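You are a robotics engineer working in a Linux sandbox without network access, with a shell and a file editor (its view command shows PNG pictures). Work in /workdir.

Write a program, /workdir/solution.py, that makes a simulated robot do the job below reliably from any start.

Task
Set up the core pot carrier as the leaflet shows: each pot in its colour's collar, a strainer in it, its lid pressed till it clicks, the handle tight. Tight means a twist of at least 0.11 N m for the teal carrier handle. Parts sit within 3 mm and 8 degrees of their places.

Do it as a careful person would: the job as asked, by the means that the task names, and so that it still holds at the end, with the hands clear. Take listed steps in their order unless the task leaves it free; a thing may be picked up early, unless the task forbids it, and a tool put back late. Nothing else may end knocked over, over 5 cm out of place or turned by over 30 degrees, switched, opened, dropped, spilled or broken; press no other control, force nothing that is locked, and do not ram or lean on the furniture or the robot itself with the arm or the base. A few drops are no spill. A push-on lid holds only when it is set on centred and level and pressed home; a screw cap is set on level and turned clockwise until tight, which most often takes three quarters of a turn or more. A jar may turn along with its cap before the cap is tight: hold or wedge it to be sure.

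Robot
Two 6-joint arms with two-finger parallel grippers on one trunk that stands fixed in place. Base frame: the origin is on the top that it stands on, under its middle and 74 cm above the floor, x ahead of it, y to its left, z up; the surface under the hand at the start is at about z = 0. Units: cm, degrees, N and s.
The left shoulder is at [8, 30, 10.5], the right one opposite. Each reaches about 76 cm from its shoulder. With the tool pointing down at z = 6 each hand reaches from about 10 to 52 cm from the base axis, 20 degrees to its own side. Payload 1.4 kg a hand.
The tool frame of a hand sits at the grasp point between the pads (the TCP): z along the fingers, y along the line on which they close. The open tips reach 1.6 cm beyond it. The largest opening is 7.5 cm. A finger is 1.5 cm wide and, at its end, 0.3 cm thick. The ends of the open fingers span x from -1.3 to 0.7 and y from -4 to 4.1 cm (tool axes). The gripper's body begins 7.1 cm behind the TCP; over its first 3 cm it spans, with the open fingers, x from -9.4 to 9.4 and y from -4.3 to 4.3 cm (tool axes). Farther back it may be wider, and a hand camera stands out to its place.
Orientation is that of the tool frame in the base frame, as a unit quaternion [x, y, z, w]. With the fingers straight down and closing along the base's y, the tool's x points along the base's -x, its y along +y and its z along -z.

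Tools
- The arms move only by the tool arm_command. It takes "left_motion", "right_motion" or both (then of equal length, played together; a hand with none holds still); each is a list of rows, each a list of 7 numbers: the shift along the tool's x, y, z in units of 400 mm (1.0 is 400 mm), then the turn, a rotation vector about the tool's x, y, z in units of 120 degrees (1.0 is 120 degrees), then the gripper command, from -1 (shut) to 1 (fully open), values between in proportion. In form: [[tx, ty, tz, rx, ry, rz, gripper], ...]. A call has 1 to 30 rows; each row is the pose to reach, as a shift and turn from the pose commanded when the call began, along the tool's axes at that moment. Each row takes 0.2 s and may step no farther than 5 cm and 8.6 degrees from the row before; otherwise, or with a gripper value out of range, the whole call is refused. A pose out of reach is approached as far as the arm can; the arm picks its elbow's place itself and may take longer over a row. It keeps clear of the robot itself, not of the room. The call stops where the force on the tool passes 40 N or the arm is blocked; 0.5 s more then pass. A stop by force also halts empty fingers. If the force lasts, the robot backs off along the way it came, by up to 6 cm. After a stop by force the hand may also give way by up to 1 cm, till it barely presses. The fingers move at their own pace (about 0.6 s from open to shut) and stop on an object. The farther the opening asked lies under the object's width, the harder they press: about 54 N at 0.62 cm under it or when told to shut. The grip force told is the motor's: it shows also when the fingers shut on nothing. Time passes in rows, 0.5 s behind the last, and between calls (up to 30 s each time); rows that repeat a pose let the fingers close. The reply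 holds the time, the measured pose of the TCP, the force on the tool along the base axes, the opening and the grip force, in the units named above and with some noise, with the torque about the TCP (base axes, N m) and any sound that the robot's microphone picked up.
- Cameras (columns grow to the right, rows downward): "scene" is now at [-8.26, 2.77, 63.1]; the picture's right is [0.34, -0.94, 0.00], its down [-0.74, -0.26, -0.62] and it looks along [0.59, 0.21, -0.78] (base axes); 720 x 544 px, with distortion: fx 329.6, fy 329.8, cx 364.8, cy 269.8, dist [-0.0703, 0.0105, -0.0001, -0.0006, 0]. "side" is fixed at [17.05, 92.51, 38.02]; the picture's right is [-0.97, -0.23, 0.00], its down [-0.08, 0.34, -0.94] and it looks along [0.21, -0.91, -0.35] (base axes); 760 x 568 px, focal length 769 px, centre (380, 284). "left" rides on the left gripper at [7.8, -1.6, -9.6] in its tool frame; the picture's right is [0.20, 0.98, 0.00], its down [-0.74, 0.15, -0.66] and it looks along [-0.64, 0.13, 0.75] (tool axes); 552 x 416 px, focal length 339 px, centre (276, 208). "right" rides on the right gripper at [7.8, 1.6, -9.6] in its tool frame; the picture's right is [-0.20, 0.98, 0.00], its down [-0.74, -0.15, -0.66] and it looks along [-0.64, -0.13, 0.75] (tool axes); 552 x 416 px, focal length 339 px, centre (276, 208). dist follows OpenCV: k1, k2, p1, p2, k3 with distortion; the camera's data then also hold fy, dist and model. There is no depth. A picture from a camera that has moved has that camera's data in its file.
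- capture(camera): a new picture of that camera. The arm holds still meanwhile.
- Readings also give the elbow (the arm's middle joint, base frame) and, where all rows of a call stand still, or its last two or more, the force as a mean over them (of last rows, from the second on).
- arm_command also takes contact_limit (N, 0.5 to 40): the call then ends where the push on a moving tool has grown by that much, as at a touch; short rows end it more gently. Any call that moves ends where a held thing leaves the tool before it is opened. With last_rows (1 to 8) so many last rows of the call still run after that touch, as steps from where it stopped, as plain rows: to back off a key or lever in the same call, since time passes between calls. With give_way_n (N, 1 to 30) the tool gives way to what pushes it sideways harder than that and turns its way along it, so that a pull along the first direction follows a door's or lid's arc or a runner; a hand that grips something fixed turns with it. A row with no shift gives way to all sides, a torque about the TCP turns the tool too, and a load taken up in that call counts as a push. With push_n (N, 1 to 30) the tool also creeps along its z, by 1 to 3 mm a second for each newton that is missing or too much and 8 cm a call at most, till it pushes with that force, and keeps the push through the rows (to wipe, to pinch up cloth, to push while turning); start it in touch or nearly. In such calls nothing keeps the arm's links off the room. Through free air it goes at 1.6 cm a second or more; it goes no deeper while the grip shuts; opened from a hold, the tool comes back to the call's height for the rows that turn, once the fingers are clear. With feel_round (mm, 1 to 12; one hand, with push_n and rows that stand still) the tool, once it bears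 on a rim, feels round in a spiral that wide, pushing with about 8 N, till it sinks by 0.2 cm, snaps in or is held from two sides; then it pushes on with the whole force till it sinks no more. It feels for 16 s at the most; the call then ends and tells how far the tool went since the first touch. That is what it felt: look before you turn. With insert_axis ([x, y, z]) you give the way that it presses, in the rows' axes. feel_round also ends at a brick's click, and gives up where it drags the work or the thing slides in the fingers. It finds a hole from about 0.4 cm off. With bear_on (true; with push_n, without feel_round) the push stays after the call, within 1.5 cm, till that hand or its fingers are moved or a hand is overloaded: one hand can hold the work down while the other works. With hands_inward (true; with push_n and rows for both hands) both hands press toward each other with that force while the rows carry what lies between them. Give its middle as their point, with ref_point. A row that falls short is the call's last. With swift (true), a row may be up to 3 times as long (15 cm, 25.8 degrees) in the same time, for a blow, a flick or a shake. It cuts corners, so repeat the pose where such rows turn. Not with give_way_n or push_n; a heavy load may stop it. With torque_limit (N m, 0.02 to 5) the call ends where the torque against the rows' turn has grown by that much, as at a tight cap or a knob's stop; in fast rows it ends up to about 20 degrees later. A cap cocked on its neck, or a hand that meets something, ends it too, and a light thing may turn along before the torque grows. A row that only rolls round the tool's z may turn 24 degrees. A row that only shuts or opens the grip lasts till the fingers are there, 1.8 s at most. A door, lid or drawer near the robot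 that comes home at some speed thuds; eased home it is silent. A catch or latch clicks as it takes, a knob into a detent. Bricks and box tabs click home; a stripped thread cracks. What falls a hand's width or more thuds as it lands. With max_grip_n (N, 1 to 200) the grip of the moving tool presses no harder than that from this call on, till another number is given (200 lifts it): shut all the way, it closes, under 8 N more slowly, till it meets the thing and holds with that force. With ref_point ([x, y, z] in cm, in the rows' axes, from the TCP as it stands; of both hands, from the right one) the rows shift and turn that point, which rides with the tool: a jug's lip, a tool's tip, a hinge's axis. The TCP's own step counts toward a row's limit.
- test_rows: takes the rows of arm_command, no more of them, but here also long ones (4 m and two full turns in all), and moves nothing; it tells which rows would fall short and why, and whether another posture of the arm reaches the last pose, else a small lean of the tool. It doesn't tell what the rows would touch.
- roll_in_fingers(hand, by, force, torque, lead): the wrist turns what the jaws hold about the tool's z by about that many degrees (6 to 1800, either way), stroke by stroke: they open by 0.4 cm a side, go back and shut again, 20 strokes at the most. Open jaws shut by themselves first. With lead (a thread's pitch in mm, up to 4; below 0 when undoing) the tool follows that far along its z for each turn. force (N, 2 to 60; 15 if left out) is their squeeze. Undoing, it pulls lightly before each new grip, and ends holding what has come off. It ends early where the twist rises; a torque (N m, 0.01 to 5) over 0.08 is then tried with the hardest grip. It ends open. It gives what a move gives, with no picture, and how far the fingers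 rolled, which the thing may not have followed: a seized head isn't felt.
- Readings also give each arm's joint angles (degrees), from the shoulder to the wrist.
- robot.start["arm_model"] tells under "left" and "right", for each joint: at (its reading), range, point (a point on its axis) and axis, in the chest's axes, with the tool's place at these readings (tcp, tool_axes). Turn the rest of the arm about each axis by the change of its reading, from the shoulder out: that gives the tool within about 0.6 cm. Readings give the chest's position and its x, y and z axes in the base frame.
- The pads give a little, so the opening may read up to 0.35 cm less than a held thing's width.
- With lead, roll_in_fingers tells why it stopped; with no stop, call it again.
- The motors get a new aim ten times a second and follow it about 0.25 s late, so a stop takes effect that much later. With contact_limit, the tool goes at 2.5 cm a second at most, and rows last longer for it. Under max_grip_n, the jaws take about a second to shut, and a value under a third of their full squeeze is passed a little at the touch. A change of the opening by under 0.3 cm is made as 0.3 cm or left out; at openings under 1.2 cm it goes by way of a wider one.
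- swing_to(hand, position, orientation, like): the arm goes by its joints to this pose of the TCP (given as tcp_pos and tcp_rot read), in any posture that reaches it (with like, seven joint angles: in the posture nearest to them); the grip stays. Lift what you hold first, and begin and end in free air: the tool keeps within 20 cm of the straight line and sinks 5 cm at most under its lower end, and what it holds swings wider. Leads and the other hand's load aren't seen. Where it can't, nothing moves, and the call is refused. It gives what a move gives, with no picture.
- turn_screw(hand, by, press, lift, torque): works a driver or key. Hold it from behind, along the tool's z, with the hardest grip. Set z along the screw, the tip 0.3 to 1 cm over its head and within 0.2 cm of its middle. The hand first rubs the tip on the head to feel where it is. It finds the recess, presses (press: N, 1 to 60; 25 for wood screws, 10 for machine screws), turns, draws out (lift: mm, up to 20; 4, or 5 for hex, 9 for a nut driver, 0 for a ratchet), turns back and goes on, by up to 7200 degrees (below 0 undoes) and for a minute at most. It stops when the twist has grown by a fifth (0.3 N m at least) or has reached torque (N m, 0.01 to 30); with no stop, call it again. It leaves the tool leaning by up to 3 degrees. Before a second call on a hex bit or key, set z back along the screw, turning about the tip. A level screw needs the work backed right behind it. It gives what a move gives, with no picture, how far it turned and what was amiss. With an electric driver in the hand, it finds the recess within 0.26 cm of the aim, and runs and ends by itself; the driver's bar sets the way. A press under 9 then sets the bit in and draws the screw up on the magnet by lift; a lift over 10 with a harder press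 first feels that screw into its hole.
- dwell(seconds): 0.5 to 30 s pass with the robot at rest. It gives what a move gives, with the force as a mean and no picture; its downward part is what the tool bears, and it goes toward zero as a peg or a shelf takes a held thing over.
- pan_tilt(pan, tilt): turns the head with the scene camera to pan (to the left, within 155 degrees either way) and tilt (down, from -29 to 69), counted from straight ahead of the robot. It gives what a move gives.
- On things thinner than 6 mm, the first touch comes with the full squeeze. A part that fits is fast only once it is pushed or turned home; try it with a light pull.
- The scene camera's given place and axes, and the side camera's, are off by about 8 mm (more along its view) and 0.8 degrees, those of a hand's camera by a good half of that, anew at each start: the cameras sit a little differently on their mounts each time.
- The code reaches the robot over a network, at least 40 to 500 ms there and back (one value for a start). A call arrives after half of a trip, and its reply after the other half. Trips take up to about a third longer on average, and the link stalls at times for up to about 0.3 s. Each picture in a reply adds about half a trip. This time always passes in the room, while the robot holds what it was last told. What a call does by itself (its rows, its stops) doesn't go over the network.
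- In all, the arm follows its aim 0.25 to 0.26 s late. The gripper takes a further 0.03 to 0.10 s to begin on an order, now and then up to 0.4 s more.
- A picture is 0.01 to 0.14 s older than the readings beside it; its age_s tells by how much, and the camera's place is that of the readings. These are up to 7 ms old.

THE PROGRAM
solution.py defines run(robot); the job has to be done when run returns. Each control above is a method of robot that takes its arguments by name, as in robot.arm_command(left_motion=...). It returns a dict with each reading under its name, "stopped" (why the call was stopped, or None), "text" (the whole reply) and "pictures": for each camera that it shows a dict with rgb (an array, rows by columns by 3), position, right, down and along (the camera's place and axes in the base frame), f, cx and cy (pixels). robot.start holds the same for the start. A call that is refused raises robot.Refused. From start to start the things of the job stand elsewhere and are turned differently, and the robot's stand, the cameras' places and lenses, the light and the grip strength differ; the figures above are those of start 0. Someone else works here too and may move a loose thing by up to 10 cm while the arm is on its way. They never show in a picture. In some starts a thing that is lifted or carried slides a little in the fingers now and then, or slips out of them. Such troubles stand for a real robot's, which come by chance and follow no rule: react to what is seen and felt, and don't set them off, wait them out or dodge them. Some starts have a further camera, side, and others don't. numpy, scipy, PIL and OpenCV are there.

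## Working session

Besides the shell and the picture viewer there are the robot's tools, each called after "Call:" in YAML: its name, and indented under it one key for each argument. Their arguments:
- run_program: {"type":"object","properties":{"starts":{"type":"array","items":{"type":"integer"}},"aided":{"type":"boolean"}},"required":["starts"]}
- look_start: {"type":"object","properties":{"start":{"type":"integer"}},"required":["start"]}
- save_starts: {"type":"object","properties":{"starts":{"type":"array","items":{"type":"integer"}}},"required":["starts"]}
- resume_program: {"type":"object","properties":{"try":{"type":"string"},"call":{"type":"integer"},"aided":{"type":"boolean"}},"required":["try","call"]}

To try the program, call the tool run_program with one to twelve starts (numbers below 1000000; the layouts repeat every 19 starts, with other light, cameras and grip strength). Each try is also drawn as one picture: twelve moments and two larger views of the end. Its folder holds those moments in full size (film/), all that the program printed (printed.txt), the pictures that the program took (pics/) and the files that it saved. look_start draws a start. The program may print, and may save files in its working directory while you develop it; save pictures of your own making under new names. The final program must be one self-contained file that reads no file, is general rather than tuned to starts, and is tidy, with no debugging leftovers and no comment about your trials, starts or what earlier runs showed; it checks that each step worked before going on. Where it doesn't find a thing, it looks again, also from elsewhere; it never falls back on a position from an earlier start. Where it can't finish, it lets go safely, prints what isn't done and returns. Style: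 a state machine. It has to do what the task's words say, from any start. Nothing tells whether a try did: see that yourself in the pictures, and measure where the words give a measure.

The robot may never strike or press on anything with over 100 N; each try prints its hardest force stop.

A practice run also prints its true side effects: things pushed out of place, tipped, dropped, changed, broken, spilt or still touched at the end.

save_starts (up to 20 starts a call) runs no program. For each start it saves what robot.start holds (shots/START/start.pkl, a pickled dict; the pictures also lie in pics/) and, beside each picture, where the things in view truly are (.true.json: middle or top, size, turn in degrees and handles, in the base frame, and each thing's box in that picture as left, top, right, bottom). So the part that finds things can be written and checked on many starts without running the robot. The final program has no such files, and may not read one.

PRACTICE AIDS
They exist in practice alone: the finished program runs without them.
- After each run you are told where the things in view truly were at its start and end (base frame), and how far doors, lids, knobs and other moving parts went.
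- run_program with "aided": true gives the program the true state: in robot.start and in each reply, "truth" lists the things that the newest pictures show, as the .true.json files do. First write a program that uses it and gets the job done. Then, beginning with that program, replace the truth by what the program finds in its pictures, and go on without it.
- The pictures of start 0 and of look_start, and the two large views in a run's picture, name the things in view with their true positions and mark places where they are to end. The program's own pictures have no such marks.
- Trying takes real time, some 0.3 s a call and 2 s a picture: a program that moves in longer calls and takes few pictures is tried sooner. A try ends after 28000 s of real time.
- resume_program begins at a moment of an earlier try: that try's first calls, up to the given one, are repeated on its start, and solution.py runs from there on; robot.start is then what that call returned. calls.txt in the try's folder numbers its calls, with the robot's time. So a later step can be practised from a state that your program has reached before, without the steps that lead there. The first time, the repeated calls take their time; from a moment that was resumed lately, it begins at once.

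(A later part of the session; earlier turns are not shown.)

View /workdir/tmp/a.png

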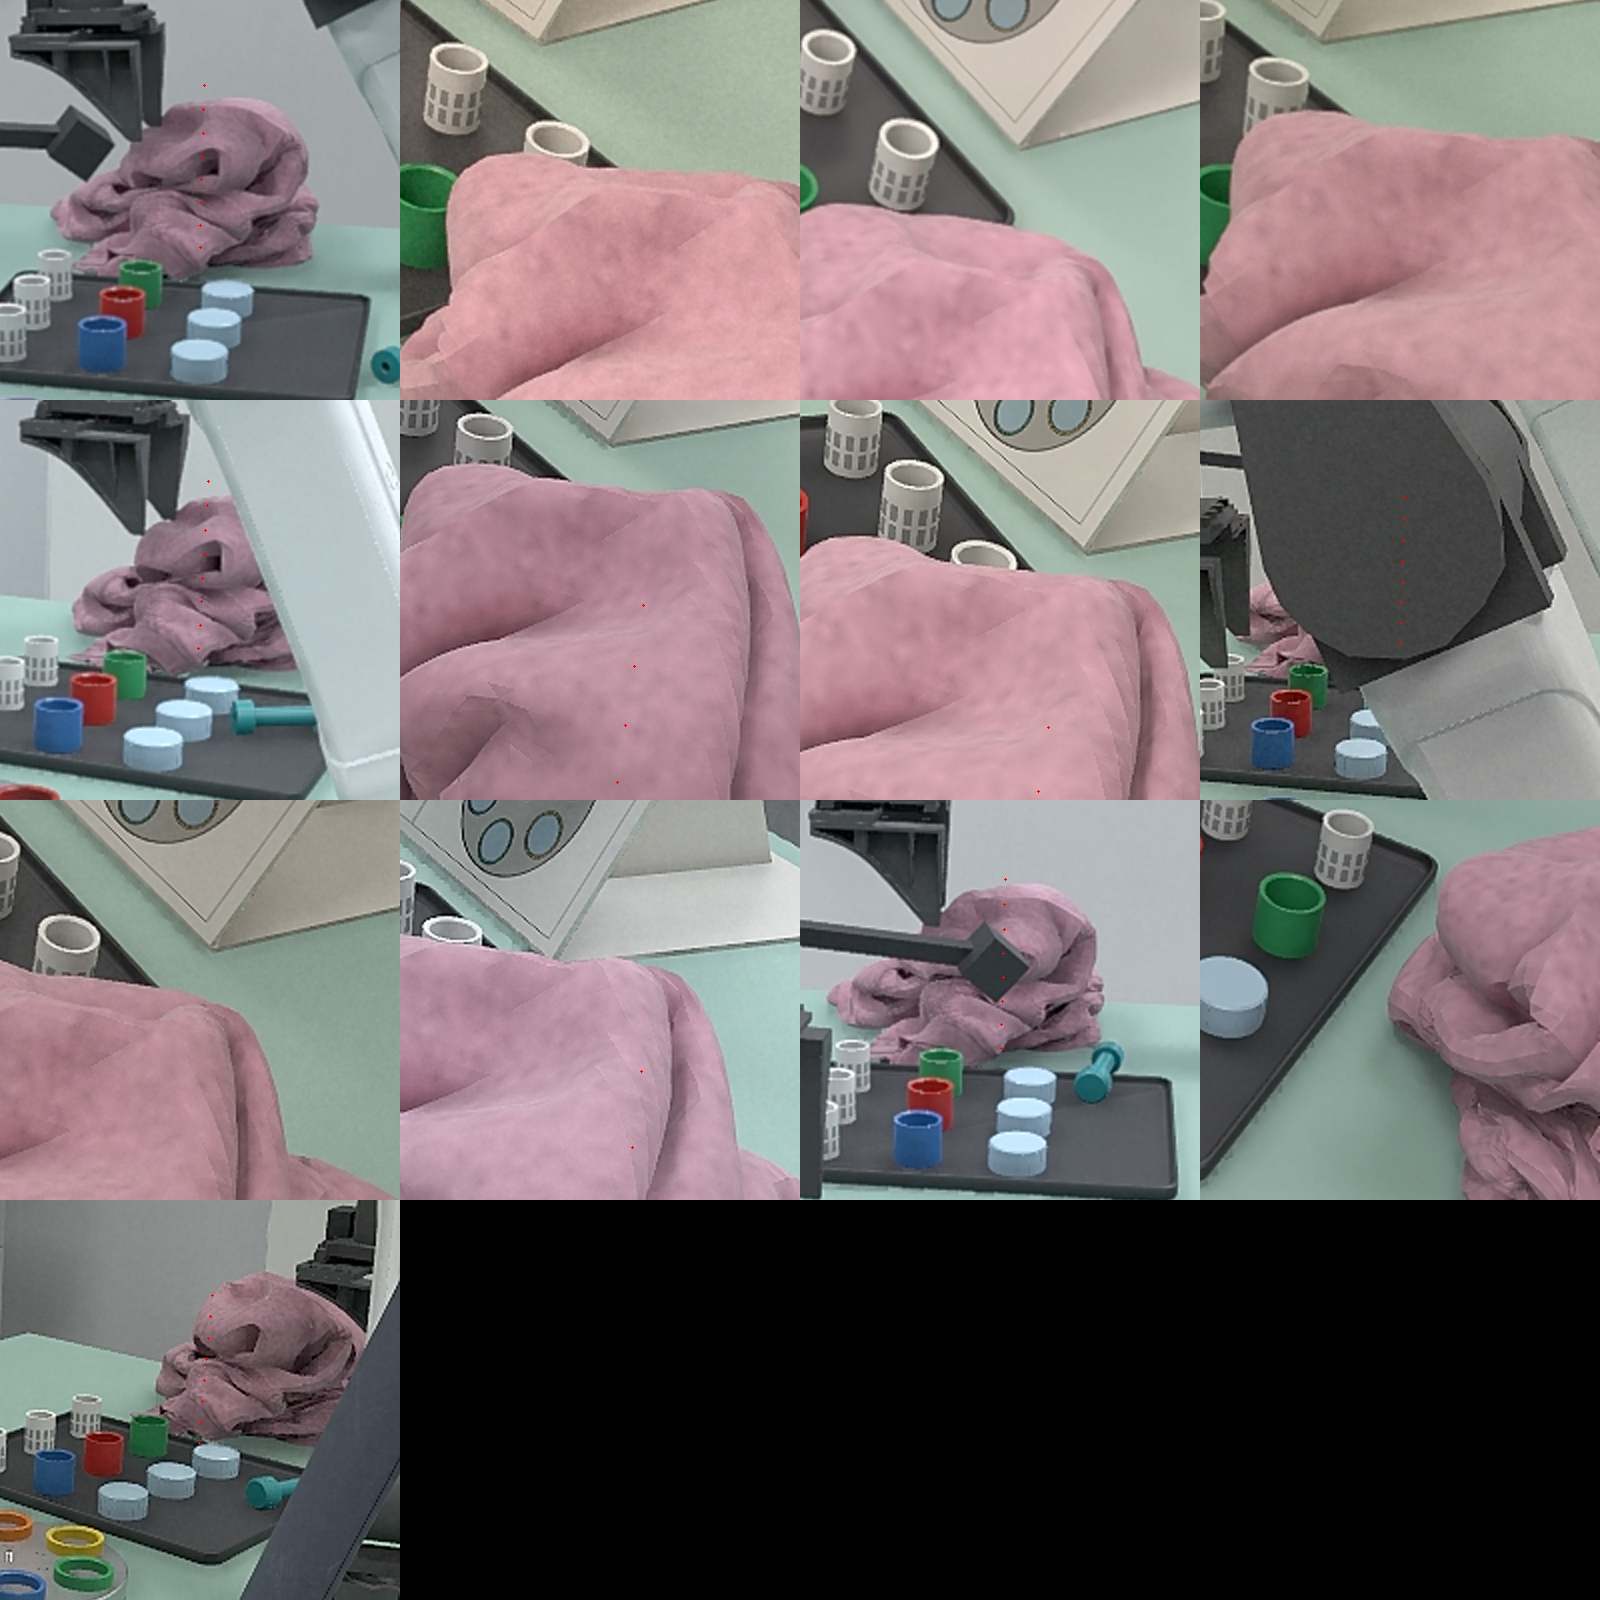

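```bash
cd /workdir && ls -la . src dev tmp | head -100 && wc -l src/*.py && cat build.py && cat src/a_geometry.py
```

```text
.:
total 120
drwxr-xr-x  9 agent agent  4096 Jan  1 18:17 .
drwxr-xr-x 22 root  root   4096 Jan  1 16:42 ..
-rw-r--r--  1 agent agent   248 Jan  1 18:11 build.py
drwxr-xr-x  2 agent agent  4096 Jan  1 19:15 dev
drwxr-xr-x  2 agent agent  4096 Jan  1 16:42 pics
drwxr-xr-x 18 agent agent  4096 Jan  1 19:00 runs
drwxr-xr-x 21 agent agent  4096 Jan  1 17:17 shots
-rw-r--r--  1 agent agent 79701 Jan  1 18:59 solution.py
drwxr-xr-x  2 agent agent  4096 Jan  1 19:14 src
drwxr-xr-x  3 agent agent  4096 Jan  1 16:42 start0
drwxr-xr-x  3 agent agent  4096 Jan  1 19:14 tmp

dev:
total 116
drwxr-xr-x 2 agent agent 4096 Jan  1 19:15 .
drwxr-xr-x 9 agent agent 4096 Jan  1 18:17 ..
-rw-r--r-- 1 agent agent 1375 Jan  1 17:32 base.py
-rw-r--r-- 1 agent agent 2010 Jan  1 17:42 exp_head.py
-rw-r--r-- 1 agent agent 1191 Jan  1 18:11 fake.py
-rw-r--r-- 1 agent agent 3701 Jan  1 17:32 geo1.py
-rw-r--r-- 1 agent agent 1492 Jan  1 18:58 lib.py
-rw-r--r-- 1 agent agent  488 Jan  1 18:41 mkstate.py
-rw-r--r-- 1 agent agent 2376 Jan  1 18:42 p1.py
-rw-r--r-- 1 agent agent 1570 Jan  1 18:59 p2.py
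-rw-r--r-- 1 agent agent 3027 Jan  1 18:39 replay.py
-rw-r--r-- 1 agent agent 1344 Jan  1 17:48 t1.py
-rw-r--r-- 1 agent agent  926 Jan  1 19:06 t10.py
-rw-r--r-- 1 agent agent 2404 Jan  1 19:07 t11.py
-rw-r--r-- 1 agent agent 2261 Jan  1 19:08 t12.py
-rw-r--r-- 1 agent agent 1544 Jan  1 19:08 t13.py
-rw-r--r-- 1 agent agent 1633 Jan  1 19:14 t14.py
-rw-r--r-- 1 agent agent  925 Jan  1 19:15 t15.py
-rw-r--r-- 1 agent agent 1022 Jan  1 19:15 t16.py
-rw-r--r-- 1 agent agent 1606 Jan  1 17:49 t2.py
-rw-r--r-- 1 agent agent 1707 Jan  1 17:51 t3.py
-rw-r--r-- 1 agent agent 2011 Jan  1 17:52 t4.py
-rw-r--r-- 1 agent agent 2865 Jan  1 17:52 t5.py
-rw-r--r-- 1 agent agent 1443 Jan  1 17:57 t6.py
-rw-r--r-- 1 agent agent  936 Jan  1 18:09 t7.py
-rw-r--r-- 1 agent agent  266 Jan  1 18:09 t8.py
-rw-r--r-- 1 agent agent 1958 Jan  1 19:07 t9.py
-rw-r--r-- 1 agent agent 4494 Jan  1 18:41 z_debug.py

src:
total 92
drwxr-xr-x 2 agent agent  4096 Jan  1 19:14 .
drwxr-xr-x 9 agent agent  4096 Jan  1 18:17 ..
-rw-r--r-- 1 agent agent  6679 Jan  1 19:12 a_geometry.py
-rw-r--r-- 1 agent agent 23695 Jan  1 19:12 b_vision.py
-rw-r--r-- 1 agent agent  3015 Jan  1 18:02 c_belief.py
-rw-r--r-- 1 agent agent 11188 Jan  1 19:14 d_arm.py
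-rw-r--r-- 1 agent agent 19530 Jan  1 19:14 e_bench.py
-rw-r--r-- 1 agent agent 14319 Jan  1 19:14 f_plan.py

tmp:
total 16544
drwxr-xr-x 3 agent agent    4096 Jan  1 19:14 .
drwxr-xr-x 9 agent agent    4096 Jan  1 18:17 ..
-rw-r--r-- 1 agent agent 2568241 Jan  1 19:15 a.png
-rw-r--r-- 1 agent agent 1390408 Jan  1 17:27 b.png
-rw-r--r-- 1 agent agent  101082 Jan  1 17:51 cal.pkl
-rw-r--r-- 1 agent agent    7907 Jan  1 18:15 g_old.py
-rw-r--r-- 1 agent agent   22869 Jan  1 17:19 layouts.txt
-rw-r--r-- 1 agent agent   77111 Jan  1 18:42 replay.txt
-rw-r--r-- 1 agent agent 2231173 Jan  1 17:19 sc0.png
-rw-r--r-- 1 agent agent 2416176 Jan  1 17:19 sc1.png
-rw-r--r-- 1 agent agent 2448469 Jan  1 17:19 sc2.png
-rw-r--r-- 1 agent agent 2356792 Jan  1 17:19 sc3.png
-rw-r--r-- 1 agent agent 1636993 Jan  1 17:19 sc4.png
drwxr-xr-x 2 agent agent    4096 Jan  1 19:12 src_v1
-rw-r--r-- 1 agent agent 1654281 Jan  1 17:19 z.png
  179 src/a_geometry.py
  429 src/b_vision.py
   76 src/c_belief.py
  212 src/d_arm.py
  357 src/e_bench.py
  261 src/f_plan.py
 1514 total
import glob,sys
parts=[open(f).read().rstrip()+'\n' for f in sorted(glob.glob('/workdir/src/[a-y]_*.py'))]
for extra in sys.argv[1:]: parts.append(open('/workdir/dev/'+extra+'.py').read())
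open('/workdir/solution.py','w').write('\n\n'.join(parts))
import cv2
import numpy as np
from scipy.linalg import block_diag
from scipy.spatial.transform import Rotation

# Lengths are in cm and angles in degrees, except where a name or comment says otherwise.
UP = np.array([0.0, 0.0, 1.0])
COLOURS = ("red", "orange", "yellow", "green", "blue", "purple")  # clockwise round the disc
HUES = dict(red=0, orange=25, yellow=49, green=137, blue=218, purple=267, teal=184)

DISC_RADIUS, DISC_TOP, COLLAR_CIRCLE = 8.11, 1.3, 5.6
COLLAR_OUTER, COLLAR_INNER, COLLAR_TOP = 2.03, 1.69, 2.2
TRAY_TOP = 0.37
SHAPES = dict(pot=(1.615, 2.97, 1.4), strainer=(1.295, 3.45, 1.06), lid=(1.905, 1.74, 1.66))  # radius, height, bore
HANDLE = ((1.19, 0.0, 1.18), (0.65, 1.18, 5.7), (1.12, 5.7, 5.88), (1.32, 5.88, 7.03), (1.12, 7.03, 7.2))  # radius, from, to
SEAT = dict(pot=DISC_TOP, strainer=1.78, lid=3.72, handle=DISC_TOP)  # height of a part's foot on the carrier
POT_RIM = SEAT["pot"] + SHAPES["pot"][1]


def unit(v):
    v = np.asarray(v, float)
    return v / np.maximum(np.linalg.norm(v, axis=-1, keepdims=True), 1e-12)


def wrap(angle):
    return (np.asarray(angle) + 180.0) % 360.0 - 180.0


def bearing(v):
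    v = np.asarray(v)
    return np.degrees(np.arctan2(v[..., 1], v[..., 0]))


def heading(angle):
    a = np.radians(angle)
    return np.stack([np.cos(a), np.sin(a), np.zeros_like(a)], -1)


def span(a, b):
    """Horizontal distance."""
    return np.linalg.norm(np.asarray(a)[..., :2] - np.asarray(b)[..., :2], axis=-1)


def at_height(p, z):
    return np.array([p[0], p[1], z], float)


def angle_between(a, b):
    return float(np.degrees(np.arccos(np.clip(unit(a) @ unit(b), -1, 1))))


def ramp(x, low, high):
    return np.clip((x - low) / (high - low), 0.0, 1.0)


def about(axis, angle):
    """Rotation matrices about the base axis 0, 1 or 2."""
    a = np.radians(angle)
    i, j = (axis + 1) % 3, (axis + 2) % 3
    m = np.zeros(np.shape(a) + (3, 3))
    m[..., axis, axis] = 1
    m[..., i, i] = m[..., j, j] = np.cos(a)
    m[..., j, i] = np.sin(a)
    m[..., i, j] = -np.sin(a)
    return m


def turn(rotvec):
    return Rotation.from_rotvec(rotvec).as_matrix()


def rotvec(matrix):
    return Rotation.from_matrix(matrix).as_rotvec()


def turn_onto(a, b):
    """The smallest rotation that takes direction a to direction b."""
    axis = np.cross(unit(a), unit(b))
    if np.linalg.norm(axis) < 1e-9:
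        axis = np.cross(a, [0.6, 0.8, 0.1])
    return turn(unit(axis) * np.radians(angle_between(a, b)))


def pointing(yaw, lean):
    """Tool axes with a level closing line: fingers down, their tips swung by lean toward yaw."""
    return about(2, yaw) @ about(1, 180.0 - np.asarray(lean, float))


class Pose:
    """Axes (as columns) and origin of a frame."""

    def __init__(self, axes, origin):
        self.R, self.p = np.array(axes, float), np.array(origin, float)

    def __matmul__(self, other):
        return Pose(self.R @ other.R, self.R @ other.p + self.p)

    def __call__(self, points):
        return np.asarray(points) @ self.R.T + self.p

    def inverse(self):
        return Pose(self.R.T, -self.R.T @ self.p)

    def shifted(self, shift):
        return Pose(self.R, self.p + shift)

    def moved(self, step):
        """Shifted by step[:3] and turned about its origin by the rotation vector step[3:] (radians)."""
        return Pose(turn(step[3:]) @ self.R, self.p + step[:3])

    def step_from(self, other):
        return np.r_[self.p - other.p, rotvec(self.R @ other.R.T)]

    @property
    def axis(self):
        return self.R[:, 2]


def upright(point, yaw=0.0):
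    return Pose(about(2, yaw), point)


def bends(angles):
    """Turns the slopes of an arm's links into the angles between them."""
    return np.concatenate([angles[..., :2], np.diff(angles[..., 1:4]), angles[..., 4:]], -1)


def unbend(angles):
    return np.concatenate([angles[..., :1], np.cumsum(angles[..., 1:4], -1), angles[..., 4:]], -1)


class Chain:
    """An arm's links. Its angles are: bearing of the arm's plane; slopes of upper arm, forearm and
    wrist link from the vertical; side lean and roll of the tool."""

    def __init__(self, model, chest):
        point, at = np.array(model["point"]) + chest, model["at"]
        axis, tool = np.array(model["axis"]), np.array(model["tool_axes"]).T
        wrist = point[5] + axis[5] * ((point[6] - point[5]) @ axis[5])
        self.base = at_height(point[0], 0.0)
        self.shoulder = (span(point[1], point[0]), point[1][2])
        self.links = np.linalg.norm([point[3] - point[1], point[4] - point[3], wrist - point[4]], axis=1)
        self.reach = tool.T @ (np.array(model["tcp"]) + chest - wrist)
        self.crook = at[1] + at[3] - angle_between(point[4] - point[3], UP)
        limits = np.array(model["range"])
        self.limits = np.array([np.sort(limits[0] * axis[0][2]), limits[1],
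                                (self.crook + 14, limits[3][1]), limits[4], limits[5] - 90, limits[6]])

    def joints(self, angles):
        """Places of shoulder, elbow, forearm's end and wrist."""
        out = heading(angles[..., 0])
        points = [self.base + out * self.shoulder[0] + UP * self.shoulder[1]]
        for k, length in enumerate(self.links):
            slope = np.radians(angles[..., k + 1, None])
            points.append(points[-1] + length * (out * np.sin(slope) + UP * np.cos(slope)))
        return points

    def forward(self, angles):
        R = about(2, angles[..., 0]) @ about(1, angles[..., 3]) @ about(0, angles[..., 4]) @ about(2, angles[..., 5])
        return R, self.joints(angles)[3] + R @ self.reach

    def inverse(self, R, p):
        wrist = p - R @ self.reach - self.base
        swing = bearing(wrist)
        M = about(2, -swing) @ R
        slope = np.arctan2(M[..., 0, 2], M[..., 2, 2]) % (2 * np.pi)
        out = np.hypot(wrist[..., 0], wrist[..., 1]) - self.shoulder[0] - self.links[2] * np.sin(slope)
        up = wrist[..., 2] - self.shoulder[1] - self.links[2] * np.cos(slope)
        far, (l1, l2) = np.hypot(out, up), self.links[:2]
        line = np.arctan2(out, up)
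        upper = line - np.arccos(np.clip((far ** 2 + l1 ** 2 - l2 ** 2) / (2 * far * l1), -1, 1))
        fore = line + np.arccos(np.clip((far ** 2 + l2 ** 2 - l1 ** 2) / (2 * far * l2), -1, 1))
        side, roll = -np.arcsin(np.clip(M[..., 1, 2], -1, 1)), np.arctan2(M[..., 1, 0], M[..., 1, 1])
        return np.stack([swing, *np.degrees([upper, fore, slope, side, roll])], -1)

    def margin(self, angles):
        """How far the nearest joint is from its end."""
        q = bends(angles) + (0, 0, self.crook, -self.crook, 0, 0)
        return np.minimum(q - self.limits[:, 0], self.limits[:, 1] - q).min(-1)
```

```bash
cd /workdir && cat src/b_vision.py src/c_belief.py
```

```text
# ---------------------------------------------------------------------------------------------- seeing

TABLE_TINT = np.array([0.195, 0.055])  # log of green over red and of green over blue
FINGER = np.array([(0.65, 0, 1.6), (-0.65, 0, 1.6), (0.65, 0.3, 1.6), (-0.65, 0.3, 1.6), (0.7, 0.8, 0), (-2.0, 0, 0),
                   (0.8, 2.2, -2.5), (-4.4, 0, -2.0), (0.9, 3.4, -4.8), (0.9, 0, -4.8), (-9.4, 0, -4.6)])


class Balance:
    """Keeps a camera's colour gains, taken from the table top whenever enough of it is in view."""

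    def __init__(self):
        self.gains = np.ones(3, np.float32)

    def __call__(self, rgb):
        pixels = cv2.GaussianBlur(rgb, (0, 0), 1.5)[::3, ::3].reshape(-1, 3) + 1
        tint = np.log(pixels[:, 1:2] / pixels[:, ::2])
        table = (abs(tint.mean(1) - 0.14) < 0.06) & (abs(tint[:, 0] - tint[:, 1] - 0.14) < 0.28) & (pixels[:, 1] > 90)
        if table.mean() > 0.04:
            middle = np.median(tint[table], 0)
            for _ in range(4):
                near = table & (np.linalg.norm(tint - middle, axis=1) < 0.05)
                middle = tint[near].mean(0) if near.any() else middle
            if near.mean() > 0.03:
                cast = middle - TABLE_TINT
                self.gains = np.float32(np.exp([cast[0], 0, cast[1]]) * 180 / np.percentile(pixels[near, 1], 80))
        return rgb * self.gains


class View:
    """A picture with the believed pose of its camera."""

    def __init__(self, picture, camera):
        self.camera, self.pose = camera, camera.pose()
        self.focal = np.array([picture["f"], picture.get("fy", picture["f"])])
        self.centre = np.array([picture["cx"], picture["cy"]]) - 0.5
        self.lens = np.array(picture.get("dist", np.zeros(5)), float)
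        rgb = camera.balance(np.asarray(picture["rgb"], np.float32))
        self.rgb = cv2.GaussianBlur(rgb, (0, 0), 0.7)
        self.hsv = cv2.split(cv2.cvtColor(cv2.GaussianBlur(rgb, (0, 0), 1.0) / 255, cv2.COLOR_RGB2HSV))
        self.clear = np.ones(rgb.shape[:2], np.float32)
        self.maps = {}

    def project(self, points):
        q = (np.asarray(points) - self.pose.p) @ self.pose.R
        xy = np.clip(q[..., :2] / np.maximum(q[..., 2:], 0.1), -50, 50)
        r2 = np.minimum(np.sum(xy * xy, -1, keepdims=True), 3)
        return xy * (1 + r2 * (self.lens[0] + r2 * self.lens[1])) * self.focal + self.centre

    def rays(self, pixels):
        xy = seen = (np.asarray(pixels, float) - self.centre) / self.focal
        for _ in range(8):
            r2 = np.sum(xy * xy, -1, keepdims=True)
            xy = seen / (1 + r2 * (self.lens[0] + r2 * self.lens[1]))
        return unit(np.concatenate([xy, np.ones_like(xy[..., :1])], -1)) @ self.pose.R.T

    def on_level(self, pixels, z):
        """Where the rays through the pixels meet the level z."""
        rays = self.rays(pixels)
        return self.pose.p + rays * (z - self.pose.p[2]) / np.minimum(rays[..., 2:], -1e-3)

    def blind(self, points, margin=3):
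        """Marks what the hull of the points covers as not to be trusted."""
        depth = (points - self.pose.p) @ self.pose.axis - 1.0
        front, back = points[depth > 0], points[depth <= 0, None]
        if len(front):
            share = depth[depth > 0] / (depth[depth > 0] - depth[depth <= 0, None])
            points = np.vstack([front, *(front + share[..., None] * (back - front))])
            hull = cv2.convexHull(np.round(self.project(points)).astype(np.int32))
            cv2.fillConvexPoly(self.clear, hull, 0)
            cv2.polylines(self.clear, [hull], True, 0, 2 * margin)

    @staticmethod
    def sample(image, pixels):
        flat = np.float32(pixels).reshape(-1, 2)
        grid = np.resize(flat, (len(flat) // 512 + 1, 512, 2))
        values = cv2.remap(image, grid, None, cv2.INTER_LINEAR, borderMode=cv2.BORDER_CONSTANT)
        return values.reshape((-1,) + image.shape[2:])[:len(flat)].reshape(np.shape(pixels)[:-1] + image.shape[2:])

    def like(self, stuff):
        """For each pixel, from 0 to 1, how much it looks like the stuff."""
        if stuff not in self.maps:
            hue, sat, val = self.hsv

            def tone(middle, inner, outer):
                return ramp(abs(wrap(hue - middle)), outer, inner)

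            if stuff in HUES:
                width = dict(red=9, orange=8, yellow=9, teal=10, blue=12).get(stuff, 18)
                found = tone(HUES[stuff], width, width + 7) * ramp(sat, 0.28, 0.42) * ramp(sat * val, 0.03, 0.06)
            elif stuff.startswith("faint "):
                found = tone(HUES[stuff[6:]], 10, 18) * ramp(sat, 0.10, 0.30) * ramp(sat * val, 0.03, 0.06)
            elif stuff == "lid":
                found = tone(205, 14, 24) * ramp(sat, 0.09, 0.15) * ramp(sat, 0.55, 0.42) * ramp(val, 0.17, 0.26)
            elif stuff == "strainer":
                found = ramp(sat, 0.16, 0.10) * ramp(val, 0.26, 0.38)
            elif stuff == "disc":
                found = ramp(sat, 0.13, 0.07) * ramp(val, 0.3, 0.45)
            elif stuff == "table":
                found = tone(158, 22, 35) * ramp(sat, 0.07, 0.12) * ramp(sat, 0.42, 0.32) * ramp(val, 0.22, 0.32)
            elif stuff == "tray":
                found = ramp(sat * val, 0.09, 0.05) * ramp(val, 0.40, 0.32)
            elif stuff == "paper":
                found = tone(45, 25, 45) * ramp(sat, 0.015, 0.04) * ramp(sat, 0.3, 0.22) * ramp(val, 0.3, 0.45)
            elif stuff == "cloth":
                found = tone(335, 14, 22) * ramp(sat, 0.14, 0.22) * ramp(sat, 0.7, 0.6)
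            else:
                found = np.maximum(self.like("table"), self.like("tray"))
            self.maps[stuff] = np.float32(found)
        return self.maps[stuff]


class Drum:
    """A cylinder along the z of its frame; with a bore it is open at the top, or at the bottom if it is a lid."""

    def __init__(self, stuff, radius, low, high, bore=0.0, middle=(0, 0), through=False, weight=1.0):
        self.stuff, self.radius, self.low, self.high, self.bore = stuff, radius, low, high, bore
        self.middle, self.through, self.weight = np.array([middle[0], middle[1], 0.0]), through, weight

    def distance(self, points):
        out = span(points, self.middle) - self.radius
        up = np.maximum(points[..., 2] - self.high, self.low - points[..., 2])
        return np.hypot(np.maximum(out, 0), np.maximum(up, 0)) + np.minimum(np.maximum(out, up), 0)

    def hides(self, points, eye):
        """Which points it covers as seen from eye, all in its own frame."""
        start, way = points - self.middle, eye - points
        a = np.sum(way[:, :2] ** 2, 1) + 1e-9
        b = np.sum(start[:, :2] * way[:, :2], 1)
        square = b * b - a * (np.sum(start[:, :2] ** 2, 1) - self.radius ** 2)
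        root, rise = np.sqrt(np.maximum(square, 0)), np.where(abs(way[:, 2]) < 1e-6, 1e-6, way[:, 2])
        ends = (np.array([[self.low], [self.high]]) - start[:, 2]) / rise
        enter = np.maximum(np.maximum((-b - root) / a, ends.min(0)), 0.002)
        return (square > 0) & (enter < np.minimum(np.minimum((-b + root) / a, ends.max(0)), 1))

    def edges(self, eye):
        """Points on its visible edges, their tangents, the ways out of it, and which are creases."""
        ring = heading(np.arange(0, 360, 7.5 if self.radius < 5 else 4))
        along = np.cross(UP, ring)
        sight = eye - self.middle
        near_z, far_z = (self.high, self.low) if sight[2] > (self.low + self.high) / 2 else (self.low, self.high)
        capped = not self.low < sight[2] < self.high
        facing = (ring @ sight - self.radius) / np.linalg.norm(sight - UP * near_z)
        end = UP * np.sign(near_z - far_z)
        parts = [(ring * self.radius + UP * far_z, along, ring - end, facing > 0.04, False),
                 (ring * self.radius + UP * near_z, along, ring + end, (facing < -0.04) & capped, False),
                 (ring * self.radius + UP * near_z, along, ring - end, (facing > 0.2) & capped, True),
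                 (ring * self.radius + UP * near_z, along, ring + end, (facing > 0.04) & (not capped), False)]
        if self.bore and capped and near_z == (self.low if self.stuff == "lid" else self.high):
            parts.append((ring * self.bore + UP * near_z, along, -ring, facing > 0.25, not self.through))
            if self.through:
                parts.append((ring * self.bore + UP * far_z, along, -ring, facing < -0.3, False))
            else:
                parts.append((ring * self.bore + UP * near_z, along, -ring, facing <= 0.25, True))
        away = np.hypot(sight[0], sight[1])
        if away > 1.2 * self.radius and self.high - self.low > 1:
            levels = np.arange(self.low + 0.2, self.high - 0.1, 0.2)[:, None] * UP
            for sign in (-1, 1):
                out = np.tile(heading(bearing(sight) + sign * np.degrees(np.arccos(self.radius / away))), (len(levels), 1))
                parts.append((out * self.radius + levels, out * 0 + UP, out, np.ones(len(out), bool), False))
        points, tangents, outs = (np.vstack([part[k][part[3]] for part in parts]) for k in range(3))
        return points + self.middle, tangents, outs, np.concatenate([np.full(part[3].sum(), part[4]) for part in parts])


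class Tips:
    """The outline of both fingertips at an opening, as the hand's own camera sees it."""

    stuff, weight = "tray", 1.0
    CORNERS = np.array([(0.48, 0.63, 0), (0.54, 0.275, 1.6), (0.54, 0, 1.6), (-0.59, 0, 1.6), (-2.08, 0.02, 0),
                        (-3.5, 0.14, -1.5)])
    SIDES = ((10, (0, 1, 0)), (3, (1, 0, 1)), (5, (0, -1, 0)), (10, (0, -1, 0)), (10, (0, -1, 0)))

    def __init__(self, opening):
        self.opening = opening

    def edges(self, eye):
        rows = []
        for mirror in ((1, 1, 1), (1, -1, 1)):
            corners = (self.CORNERS + (0, self.opening / 2, 0)) * mirror
            for first, second, (count, out) in zip(corners, corners[1:], self.SIDES):
                for share in (np.arange(count) + 0.5) / count:
                    rows.append((first + share * (second - first), unit(second - first), np.multiply(out, mirror)))
        return (*np.array(rows).transpose(1, 0, 2), np.zeros(len(rows), bool))


class Fit:
    """A pose found in a picture, what the picture tells about it, and how much of the outline bore it out."""

    def __init__(self, pose, information, hits, count):
        self.pose, self.information, self.hits, self.count = pose, information, hits, count
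        self.support, self.merit, self.surprise = hits / max(count, 1), hits - 0.6 * (count - hits), 0.0


def visible_edges(view, drums, pose, screens):
    """The edge samples of drums at pose that neither they nor the screens (drum, pose) hide."""
    eye, rows = pose.inverse()(view.pose.p), []
    for drum in drums:
        points, tangents, outs, crease = drum.edges(eye)
        keep = np.ones(len(points), bool)
        for other in drums:
            if other is not drum and not other.through:
                keep &= ~other.hides(points + 0.03 * outs, eye)
        rows.append((points[keep], tangents[keep], outs[keep], crease[keep],
                     np.full(keep.sum(), drum.stuff, object), np.full(keep.sum(), drum.weight)))
    points, tangents, outs, crease, stuff, weight = (np.concatenate(column) for column in zip(*rows))
    world = pose(points)
    pixels = view.project(world)
    along = unit(view.project(world + 0.01 * tangents @ pose.R.T) - pixels)
    normals = np.stack([-along[:, 1], along[:, 0]], 1)
    normals *= np.sign(np.sum(normals * (view.project(world + 0.01 * outs @ pose.R.T) - pixels), 1))[:, None]
    keep = np.minimum(view.sample(view.clear, pixels + 3 * normals), view.sample(view.clear, pixels - 3 * normals)) > 0.99
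    for drum, place in screens:
        keep &= ~drum.hides(place.inverse()(world), place.inverse()(view.pose.p))
    return points[keep], pixels[keep], normals[keep], crease[keep], stuff[keep], weight[keep]


def search_edges(view, pixels, normals, crease, stuff, reach):
    """Looks along each normal for its edge; gives the offsets in pixels and how sure each is."""
    steps = np.arange(-reach - 3, reach + 3.01, 0.5)
    lines = pixels[:, None] + steps[:, None] * normals[:, None]
    colour, likeness = view.sample(view.rgb, lines), np.zeros(lines.shape[:2], np.float32)
    for name in set(stuff):
        likeness[stuff == name] = view.sample(view.like(name), lines[stuff == name])
    change = (colour[:, 4:-8] + colour[:, 5:-7] - colour[:, 7:-5] - colour[:, 8:-4]) / 2
    inside = np.maximum(likeness[:, 1:-11], likeness[:, 3:-9])
    outside = np.minimum(likeness[:, 11:-1], likeness[:, 12:])
    strength = np.where(crease[:, None], np.maximum(change.sum(2), 0) * 0.58, np.linalg.norm(change, axis=2))
    plain = crease | (stuff == "strainer")
    merit = strength * (0.1 + inside * np.where(plain[:, None], 1.0, 1.0 - 0.8 * outside))
    steps = steps[6:-6]
    merit *= np.exp(-0.5 * (steps / reach) ** 2) * (view.sample(view.clear, lines[:, 6:-6]) > 0.99)
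    merit[:, 1:-1] *= (strength[:, 1:-1] >= strength[:, :-2]) & (strength[:, 1:-1] > strength[:, 2:])
    best, row = merit[:, 1:-1].argmax(1) + 1, np.arange(len(pixels))
    before, peak, after = strength[row, best - 1], strength[row, best], strength[row, best + 1]
    offset = steps[best] + np.clip(0.25 * (before - after) / np.minimum(before - 2 * peak + after, -1e-6), -0.5, 0.5)
    return offset, ramp(merit[row, best], 2.0, 9.0)


def pose_slopes(view, world, pivot):
    """How the pixels of points move with a step of the frame at pivot that carries them."""
    pixels = view.project(world)
    by_shift = np.stack([(view.project(world + 1e-3 * e) - pixels) / 1e-3 for e in np.eye(3)], -1)
    return np.concatenate([by_shift, np.cross((world - pivot)[:, None], by_shift)], -1)


def spread(shift, tilt):
    """A covariance for steps of a pose."""
    return np.diag(np.r_[np.broadcast_to(shift, 3), np.radians(np.broadcast_to(tilt, 3))] ** 2)


def fit_outline(view, drums, prior, doubt, screens=(), reaches=(7, 5, 3, 2.5, 2), start=None):
    """Moves the drums from prior (doubt is its covariance) till their edges lie on the picture's."""
    pose, stiffness = start or prior, np.linalg.inv(doubt)
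    for reach in reaches:
        points, pixels, normals, crease, stuff, weight = visible_edges(view, drums, pose, screens)
        if len(points) < 12:
            return Fit(pose, np.zeros((6, 6)), 0, len(points))
        offset, sure = search_edges(view, pixels, normals, crease, stuff, reach)
        targets, width = pixels + offset[:, None] * normals, max(0.7, 0.3 * reach)
        for _ in range(4):
            world = pose(points)
            miss = np.sum((targets - view.project(world)) * normals, 1)
            slopes = np.einsum("ni,nij->nj", normals, pose_slopes(view, world, pose.p))
            weights = weight * sure / (1 + (miss / width) ** 2) ** 2 / max(1.0, width) ** 2
            information = slopes.T @ (slopes * weights[:, None])
            pull = slopes.T @ (weights * miss) - stiffness @ pose.step_from(prior)
            pose = pose.moved(np.linalg.solve(information + stiffness, pull))
    return Fit(pose, information, float(np.sum(sure * (abs(miss) < 1.2))), len(points))


def template_score(view, places, samples, stuff):
    """Mean likeness of the samples (toward the camera, across, up) round each place, and the share in view."""
    toward = heading(bearing(view.pose.p - places))
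    frames = np.stack([toward, np.cross(UP, toward), toward * 0 + UP], 1)
    pixels = view.project(places[:, None] + np.asarray(samples, float) @ frames)
    clear = view.sample(view.clear, pixels)
    return (view.sample(view.like(stuff), pixels) * clear).sum(1) / np.maximum(clear.sum(1), 1), clear.mean(1)


def arc(radius, z, first=0, last=330, step=30):
    return heading(np.arange(first, last + 1, step)) * radius + UP * z


def collar_offset(colour):
    return heading(-60.0 * COLOURS.index(colour)) * COLLAR_CIRCLE


def part_drums(kind, colour=None):
    if kind == "handle":
        return [Drum("teal", *piece) for piece in HANDLE]
    radius, height, bore = SHAPES[kind]
    return [Drum(colour or kind, radius, 0, height, bore)]


def carrier_drums(filled):
    """The disc and its collars; filled tells for each colour the kinds that are in place."""
    drums = [Drum("disc", DISC_RADIUS, DISC_TOP - 0.01, DISC_TOP, through=True, weight=0.4)]
    return drums + [Drum(colour, COLLAR_OUTER, DISC_TOP, COLLAR_TOP, 0 if filled[colour] else COLLAR_INNER,
                         collar_offset(colour), not filled[colour]) for colour in COLOURS]


def search_disc(view, filled, around, extent):
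    """Finds the ring of colours near a place. Gives its rough pose, its score and the collars' places."""
    step, maps = 0.3, []
    grid = level_grid(around, extent + 8, step)
    for colour in COLOURS:
        stuff = "faint " + colour if np.linalg.norm(view.pose.p - at_height(around, 0)) > 40 else colour
        tinted = cv2.dilate(view.like(stuff), np.ones((25, 25), np.uint8))
        near = view.sample(tinted, view.project(grid + heading(bearing(view.pose.p - grid)) * 1.9 + UP * 2)) > 0.5
        near |= view.sample(tinted, view.project(grid + UP * 3)) > 0.5
        if filled[colour]:
            inner = np.vstack([arc(1.9, 2.2, -90, 90), arc(2.05, 1.7, -60, 60), arc(1.6, 2.7, -60, 60)])
            outer = np.vstack([arc(2.7, DISC_TOP, -90, 90), arc(1.0, SEAT["lid"] + 1.8)[:12 * ("lid" in filled[colour])]])
            if "lid" not in filled[colour]:
                inner = np.vstack([inner, arc(1.5, POT_RIM, -90, 90)])
                outer = np.vstack([outer, arc(2.2, POT_RIM, 120, 240)])
        else:
            inner = np.vstack([arc(1.88, COLLAR_TOP), arc(2.05, 1.75, -60, 60)])
            outer = np.vstack([arc(0.5, 1.75), arc(2.7, DISC_TOP, -90, 90), arc(2.7, COLLAR_TOP, 90, 270)])
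        score = np.zeros(grid.shape[:2], np.float32)
        if near.any():
            found, share = template_score(view, grid[near], inner, stuff)
            spill = template_score(view, grid[near], outer, stuff)[0]
            score[near] = np.maximum(found - 1.5 * spill, 0) * ramp(share, 0.15, 0.7)
        maps.append(cv2.GaussianBlur(score, (0, 0), 0.7))
    wide = [cv2.GaussianBlur(cv2.dilate(m, np.ones((3, 3), np.uint8)), (0, 0), 1.0) for m in maps]
    pad, best = int(7 / step), (-1, None)
    for yaw in np.arange(0.0, 360, 3):
        shifts = [np.round((about(2, yaw) @ collar_offset(c))[:2] / step).astype(int) + pad for c in COLOURS]
        size = len(grid) - 2 * pad
        total = sum(m[i:i + size, j:j + size] for m, (i, j) in zip(wide, shifts))
        i, j = np.unravel_index(total.argmax(), total.shape)
        if total[i, j] > best[0]:
            best = (float(total[i, j]), upright(grid[i + pad, j + pad], yaw))
    collars = {}
    for colour, score in zip(COLOURS, maps):
        score = score * (span(grid, best[1](collar_offset(colour))) < 1.3)
        if score.max() > 0.3:
            top = score > 0.85 * score.max()
            collars[colour] = np.average(grid[top], 0, score[top])
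    return best[1], best[0], collars


def pose_from_collars(view, collars, prior, doubt, start):
    """The disc's pose that puts its collars where they were seen."""
    pose, stiffness = start, np.linalg.inv(doubt)
    points = np.array([collar_offset(c) for c in collars]) + 2 * UP
    targets = view.project(np.array(list(collars.values())) + 2 * UP)
    for _ in range(6):
        miss = targets - view.project(pose(points))
        slopes = pose_slopes(view, pose(points), pose.p).reshape(-1, 6)
        weights = np.repeat(1 / (9 + np.sum(miss ** 2, 1) / 4), 2)
        pull = slopes.T @ (weights * miss.ravel()) - stiffness @ pose.step_from(prior)
        pose = pose.moved(np.linalg.solve(slopes.T @ (slopes * weights[:, None]) + stiffness, pull))
    return pose


def level_grid(around, extent, step):
    ticks = np.arange(-extent, extent + step / 2, step)
    return np.stack(np.meshgrid(ticks + around[0], ticks + around[1], [0.0], indexing="ij"), -1)[:, :, 0]


def search_standing(view, kind, stuff, places):
    """The places where an upright part seems to stand, the likeliest first."""
    radius, height, _ = SHAPES[kind]
    places = places[view.sample(view.like(stuff), view.project(places + UP * 0.7 * height)) > 0.3]
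    if not len(places):
        return []
    inner = np.vstack([arc(radius - 0.2, height, 0, 320, 40), arc(radius, 0.5, -60, 60), arc(radius, height - 0.4, -60, 60),
                       arc(radius / 2, height, 0, 270, 90)])
    outer = np.vstack([arc(radius + 0.6, 0.0, -90, 90), arc(radius + 0.6, height, 90, 270),
                       arc(radius + 0.5, height / 2, 90, 270, 180)])
    found, share = template_score(view, places, inner, stuff)
    score = (found - 1.2 * template_score(view, places, outer, stuff)[0]) * ramp(share, 0.3, 0.7)
    peaks = []
    while score.max() > 0.3 and len(peaks) < 12:
        near = span(places, places[score.argmax()]) < 1.6 * radius
        top = near & (score > 0.9 * score.max())
        peaks.append(np.average(places[top], 0, score[top]))
        score[near] = 0
    return peaks


def patches(mask, least):
    """The pixels (column, row) of each connected patch, the largest first."""
    _, labels, stats, _ = cv2.connectedComponentsWithStats(np.uint8(mask))
    order = 1 + np.argsort(-stats[1:, cv2.CC_STAT_AREA])
    return [np.argwhere(labels == k)[:, ::-1] for k in order if stats[k, cv2.CC_STAT_AREA] >= least]


def table_outline(view):
    """Points round the part of the table top that is in view."""
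    mask = cv2.morphologyEx(np.uint8(view.like("table") > 0.8), cv2.MORPH_OPEN, np.ones((9, 9), np.uint8))
    found = patches(mask, 2500)
    return np.float32(view.on_level(np.vstack(found)[::7], 0.0)[:, :2]) if found else np.zeros((0, 2), np.float32)


LEAFLET_WIDTH, LEAFLET_HEIGHT, LEAFLET_LEAN = 41.5, 30.0, 28.0


def search_leaflet(view):
    """The frame of the leaflet's face, at the middle of its foot with x into it, or None."""
    def face(across, up):
        return np.array([(0, a * LEAFLET_WIDTH / 2, u) for a in across for u in up]) @ about(1, LEAFLET_LEAN).T

    row = np.linspace(-0.95, 0.95, 12)
    paper = cv2.dilate(view.like("paper"), np.ones((5, 5), np.uint8))
    groups = ((face(row, (4, 11, 18, 25, 28.5)), paper, 1.5), (face((-1.12, 1.12), (4, 11, 18, 25)), paper, -0.7),
              (face(row, (0.6, 1.5)), view.like("table"), -1.0), (face(row, (0,)) - (0.6, 0, 0), view.like("table"), 0.6),
              (face((-1.06, 1.06), (0.5, 2)), view.like("table"), 0.3), (face((-0.97, 0.97), (0.8, 2)), view.like("table"), -0.3))
    seeds = np.argwhere(cv2.blur(paper, (61, 61)) > 0.45)[::50, ::-1]
    if not len(seeds):
        return None
    seeds = view.on_level(seeds, LEAFLET_HEIGHT * 0.45)
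    seeds = seeds[span(seeds, np.zeros(3)) < 95]
    if not len(seeds):
        return None
    place = np.median(seeds, 0)
    yaw = bearing(place)
    for extent, step, turns in ((18, 1.5, np.arange(-60, 61, 5)), (2, 0.33, np.arange(-5, 5.1, 1))):
        places, scores = level_grid(place, extent, step).reshape(-1, 3), []
        for change in turns:
            scores.append(0)
            for points, image, weight in groups:
                pixels = view.project(places[:, None] + points @ about(2, yaw + change).T)
                clear = view.sample(view.clear, pixels)
                scores[-1] += weight * (view.sample(image, pixels) * clear).sum(1) / (clear.sum(1) + 1)
        k, m = np.unravel_index(np.argmax(scores), np.shape(scores))
        place, yaw = places[m], yaw + turns[k]
    return Pose(about(2, yaw) @ about(1, LEAFLET_LEAN), place) if np.max(scores) > 1.0 else None
# ---------------------------------------------------------------------------------------------- believing

def skew(v):
    return np.cross(np.eye(3), v)


class Frame:
    """Something with an uncertain pose in the frame of its parent, or of the base if it has none."""

    def __init__(self, belief, parent, local, doubt):
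        self.parent, self.local = parent, local
        belief.enrol(self, doubt)

    def pose(self):
        return self.parent.pose() @ self.local if self.parent else self.local

    def slopes(self, pivot):
        """How a frame at pivot that it carries moves with its errors."""
        R = self.parent.pose().R if self.parent else np.eye(3)
        return np.block([[R, -skew(pivot - self.pose().p) @ R], [np.zeros((3, 3)), R]])

    def nudge(self, step):
        self.local = self.local.moved(step)


class Belief:
    """One Kalman filter over the errors of the arms, the cameras and the things."""

    def __init__(self):
        self.members, self.P = [], np.zeros((0, 0))

    def enrol(self, member, doubt):
        member.slot = np.arange(len(self.P), len(self.P) + len(doubt))
        self.members.append(member)
        self.P = block_diag(self.P, doubt)

    def loosen(self, slot, doubt, kept=1.0):
        """Scales the errors in slot by kept and adds fresh doubt to them."""
        kept = np.broadcast_to(kept, len(slot))
        self.P[slot] *= kept[:, None]
        self.P[:, slot] *= kept
        self.P[np.ix_(slot, slot)] += doubt

    def slopes(self, frame, other):
        """How the frame moves against the other with each error."""
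        pivot, J = frame.pose().p, np.zeros((6, len(self.P)))
        for link, sign in ((frame, 1), (other, -1)):
            while link:
                J[:, link.slot] += sign * link.slopes(pivot)
                link = link.parent
        return J

    def doubt(self, frame, other):
        J = self.slopes(frame, other)
        return J @ self.P @ J.T

    def attach(self, frame, parent):
        """Lets the frame ride with another parent from now on."""
        into = parent.pose().inverse() if parent else upright(np.zeros(3))
        J = block_diag(into.R, into.R) @ self.slopes(frame, parent)
        rows = J @ self.P
        self.P[frame.slot], self.P[:, frame.slot] = rows, rows.T
        self.P[np.ix_(frame.slot, frame.slot)] = rows @ J.T
        frame.parent, frame.local = parent, into @ frame.pose()

    def absorb(self, frame, camera, fit, noise):
        """Takes in a fit that was made with the frame's pose as its prior, and with doubt plus noise."""
        J = self.slopes(frame, camera)
        cross = self.P @ J.T
        doubt = J @ cross + noise
        pull = (fit.information + np.linalg.inv(doubt)) @ fit.pose.step_from(frame.pose())
        gain = cross @ np.linalg.inv(np.eye(6) + fit.information @ doubt)
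        self.P -= gain @ fit.information @ cross.T
        self.P = (self.P + self.P.T) / 2
        for member in self.members:
            member.nudge(gain[member.slot] @ pull)
```

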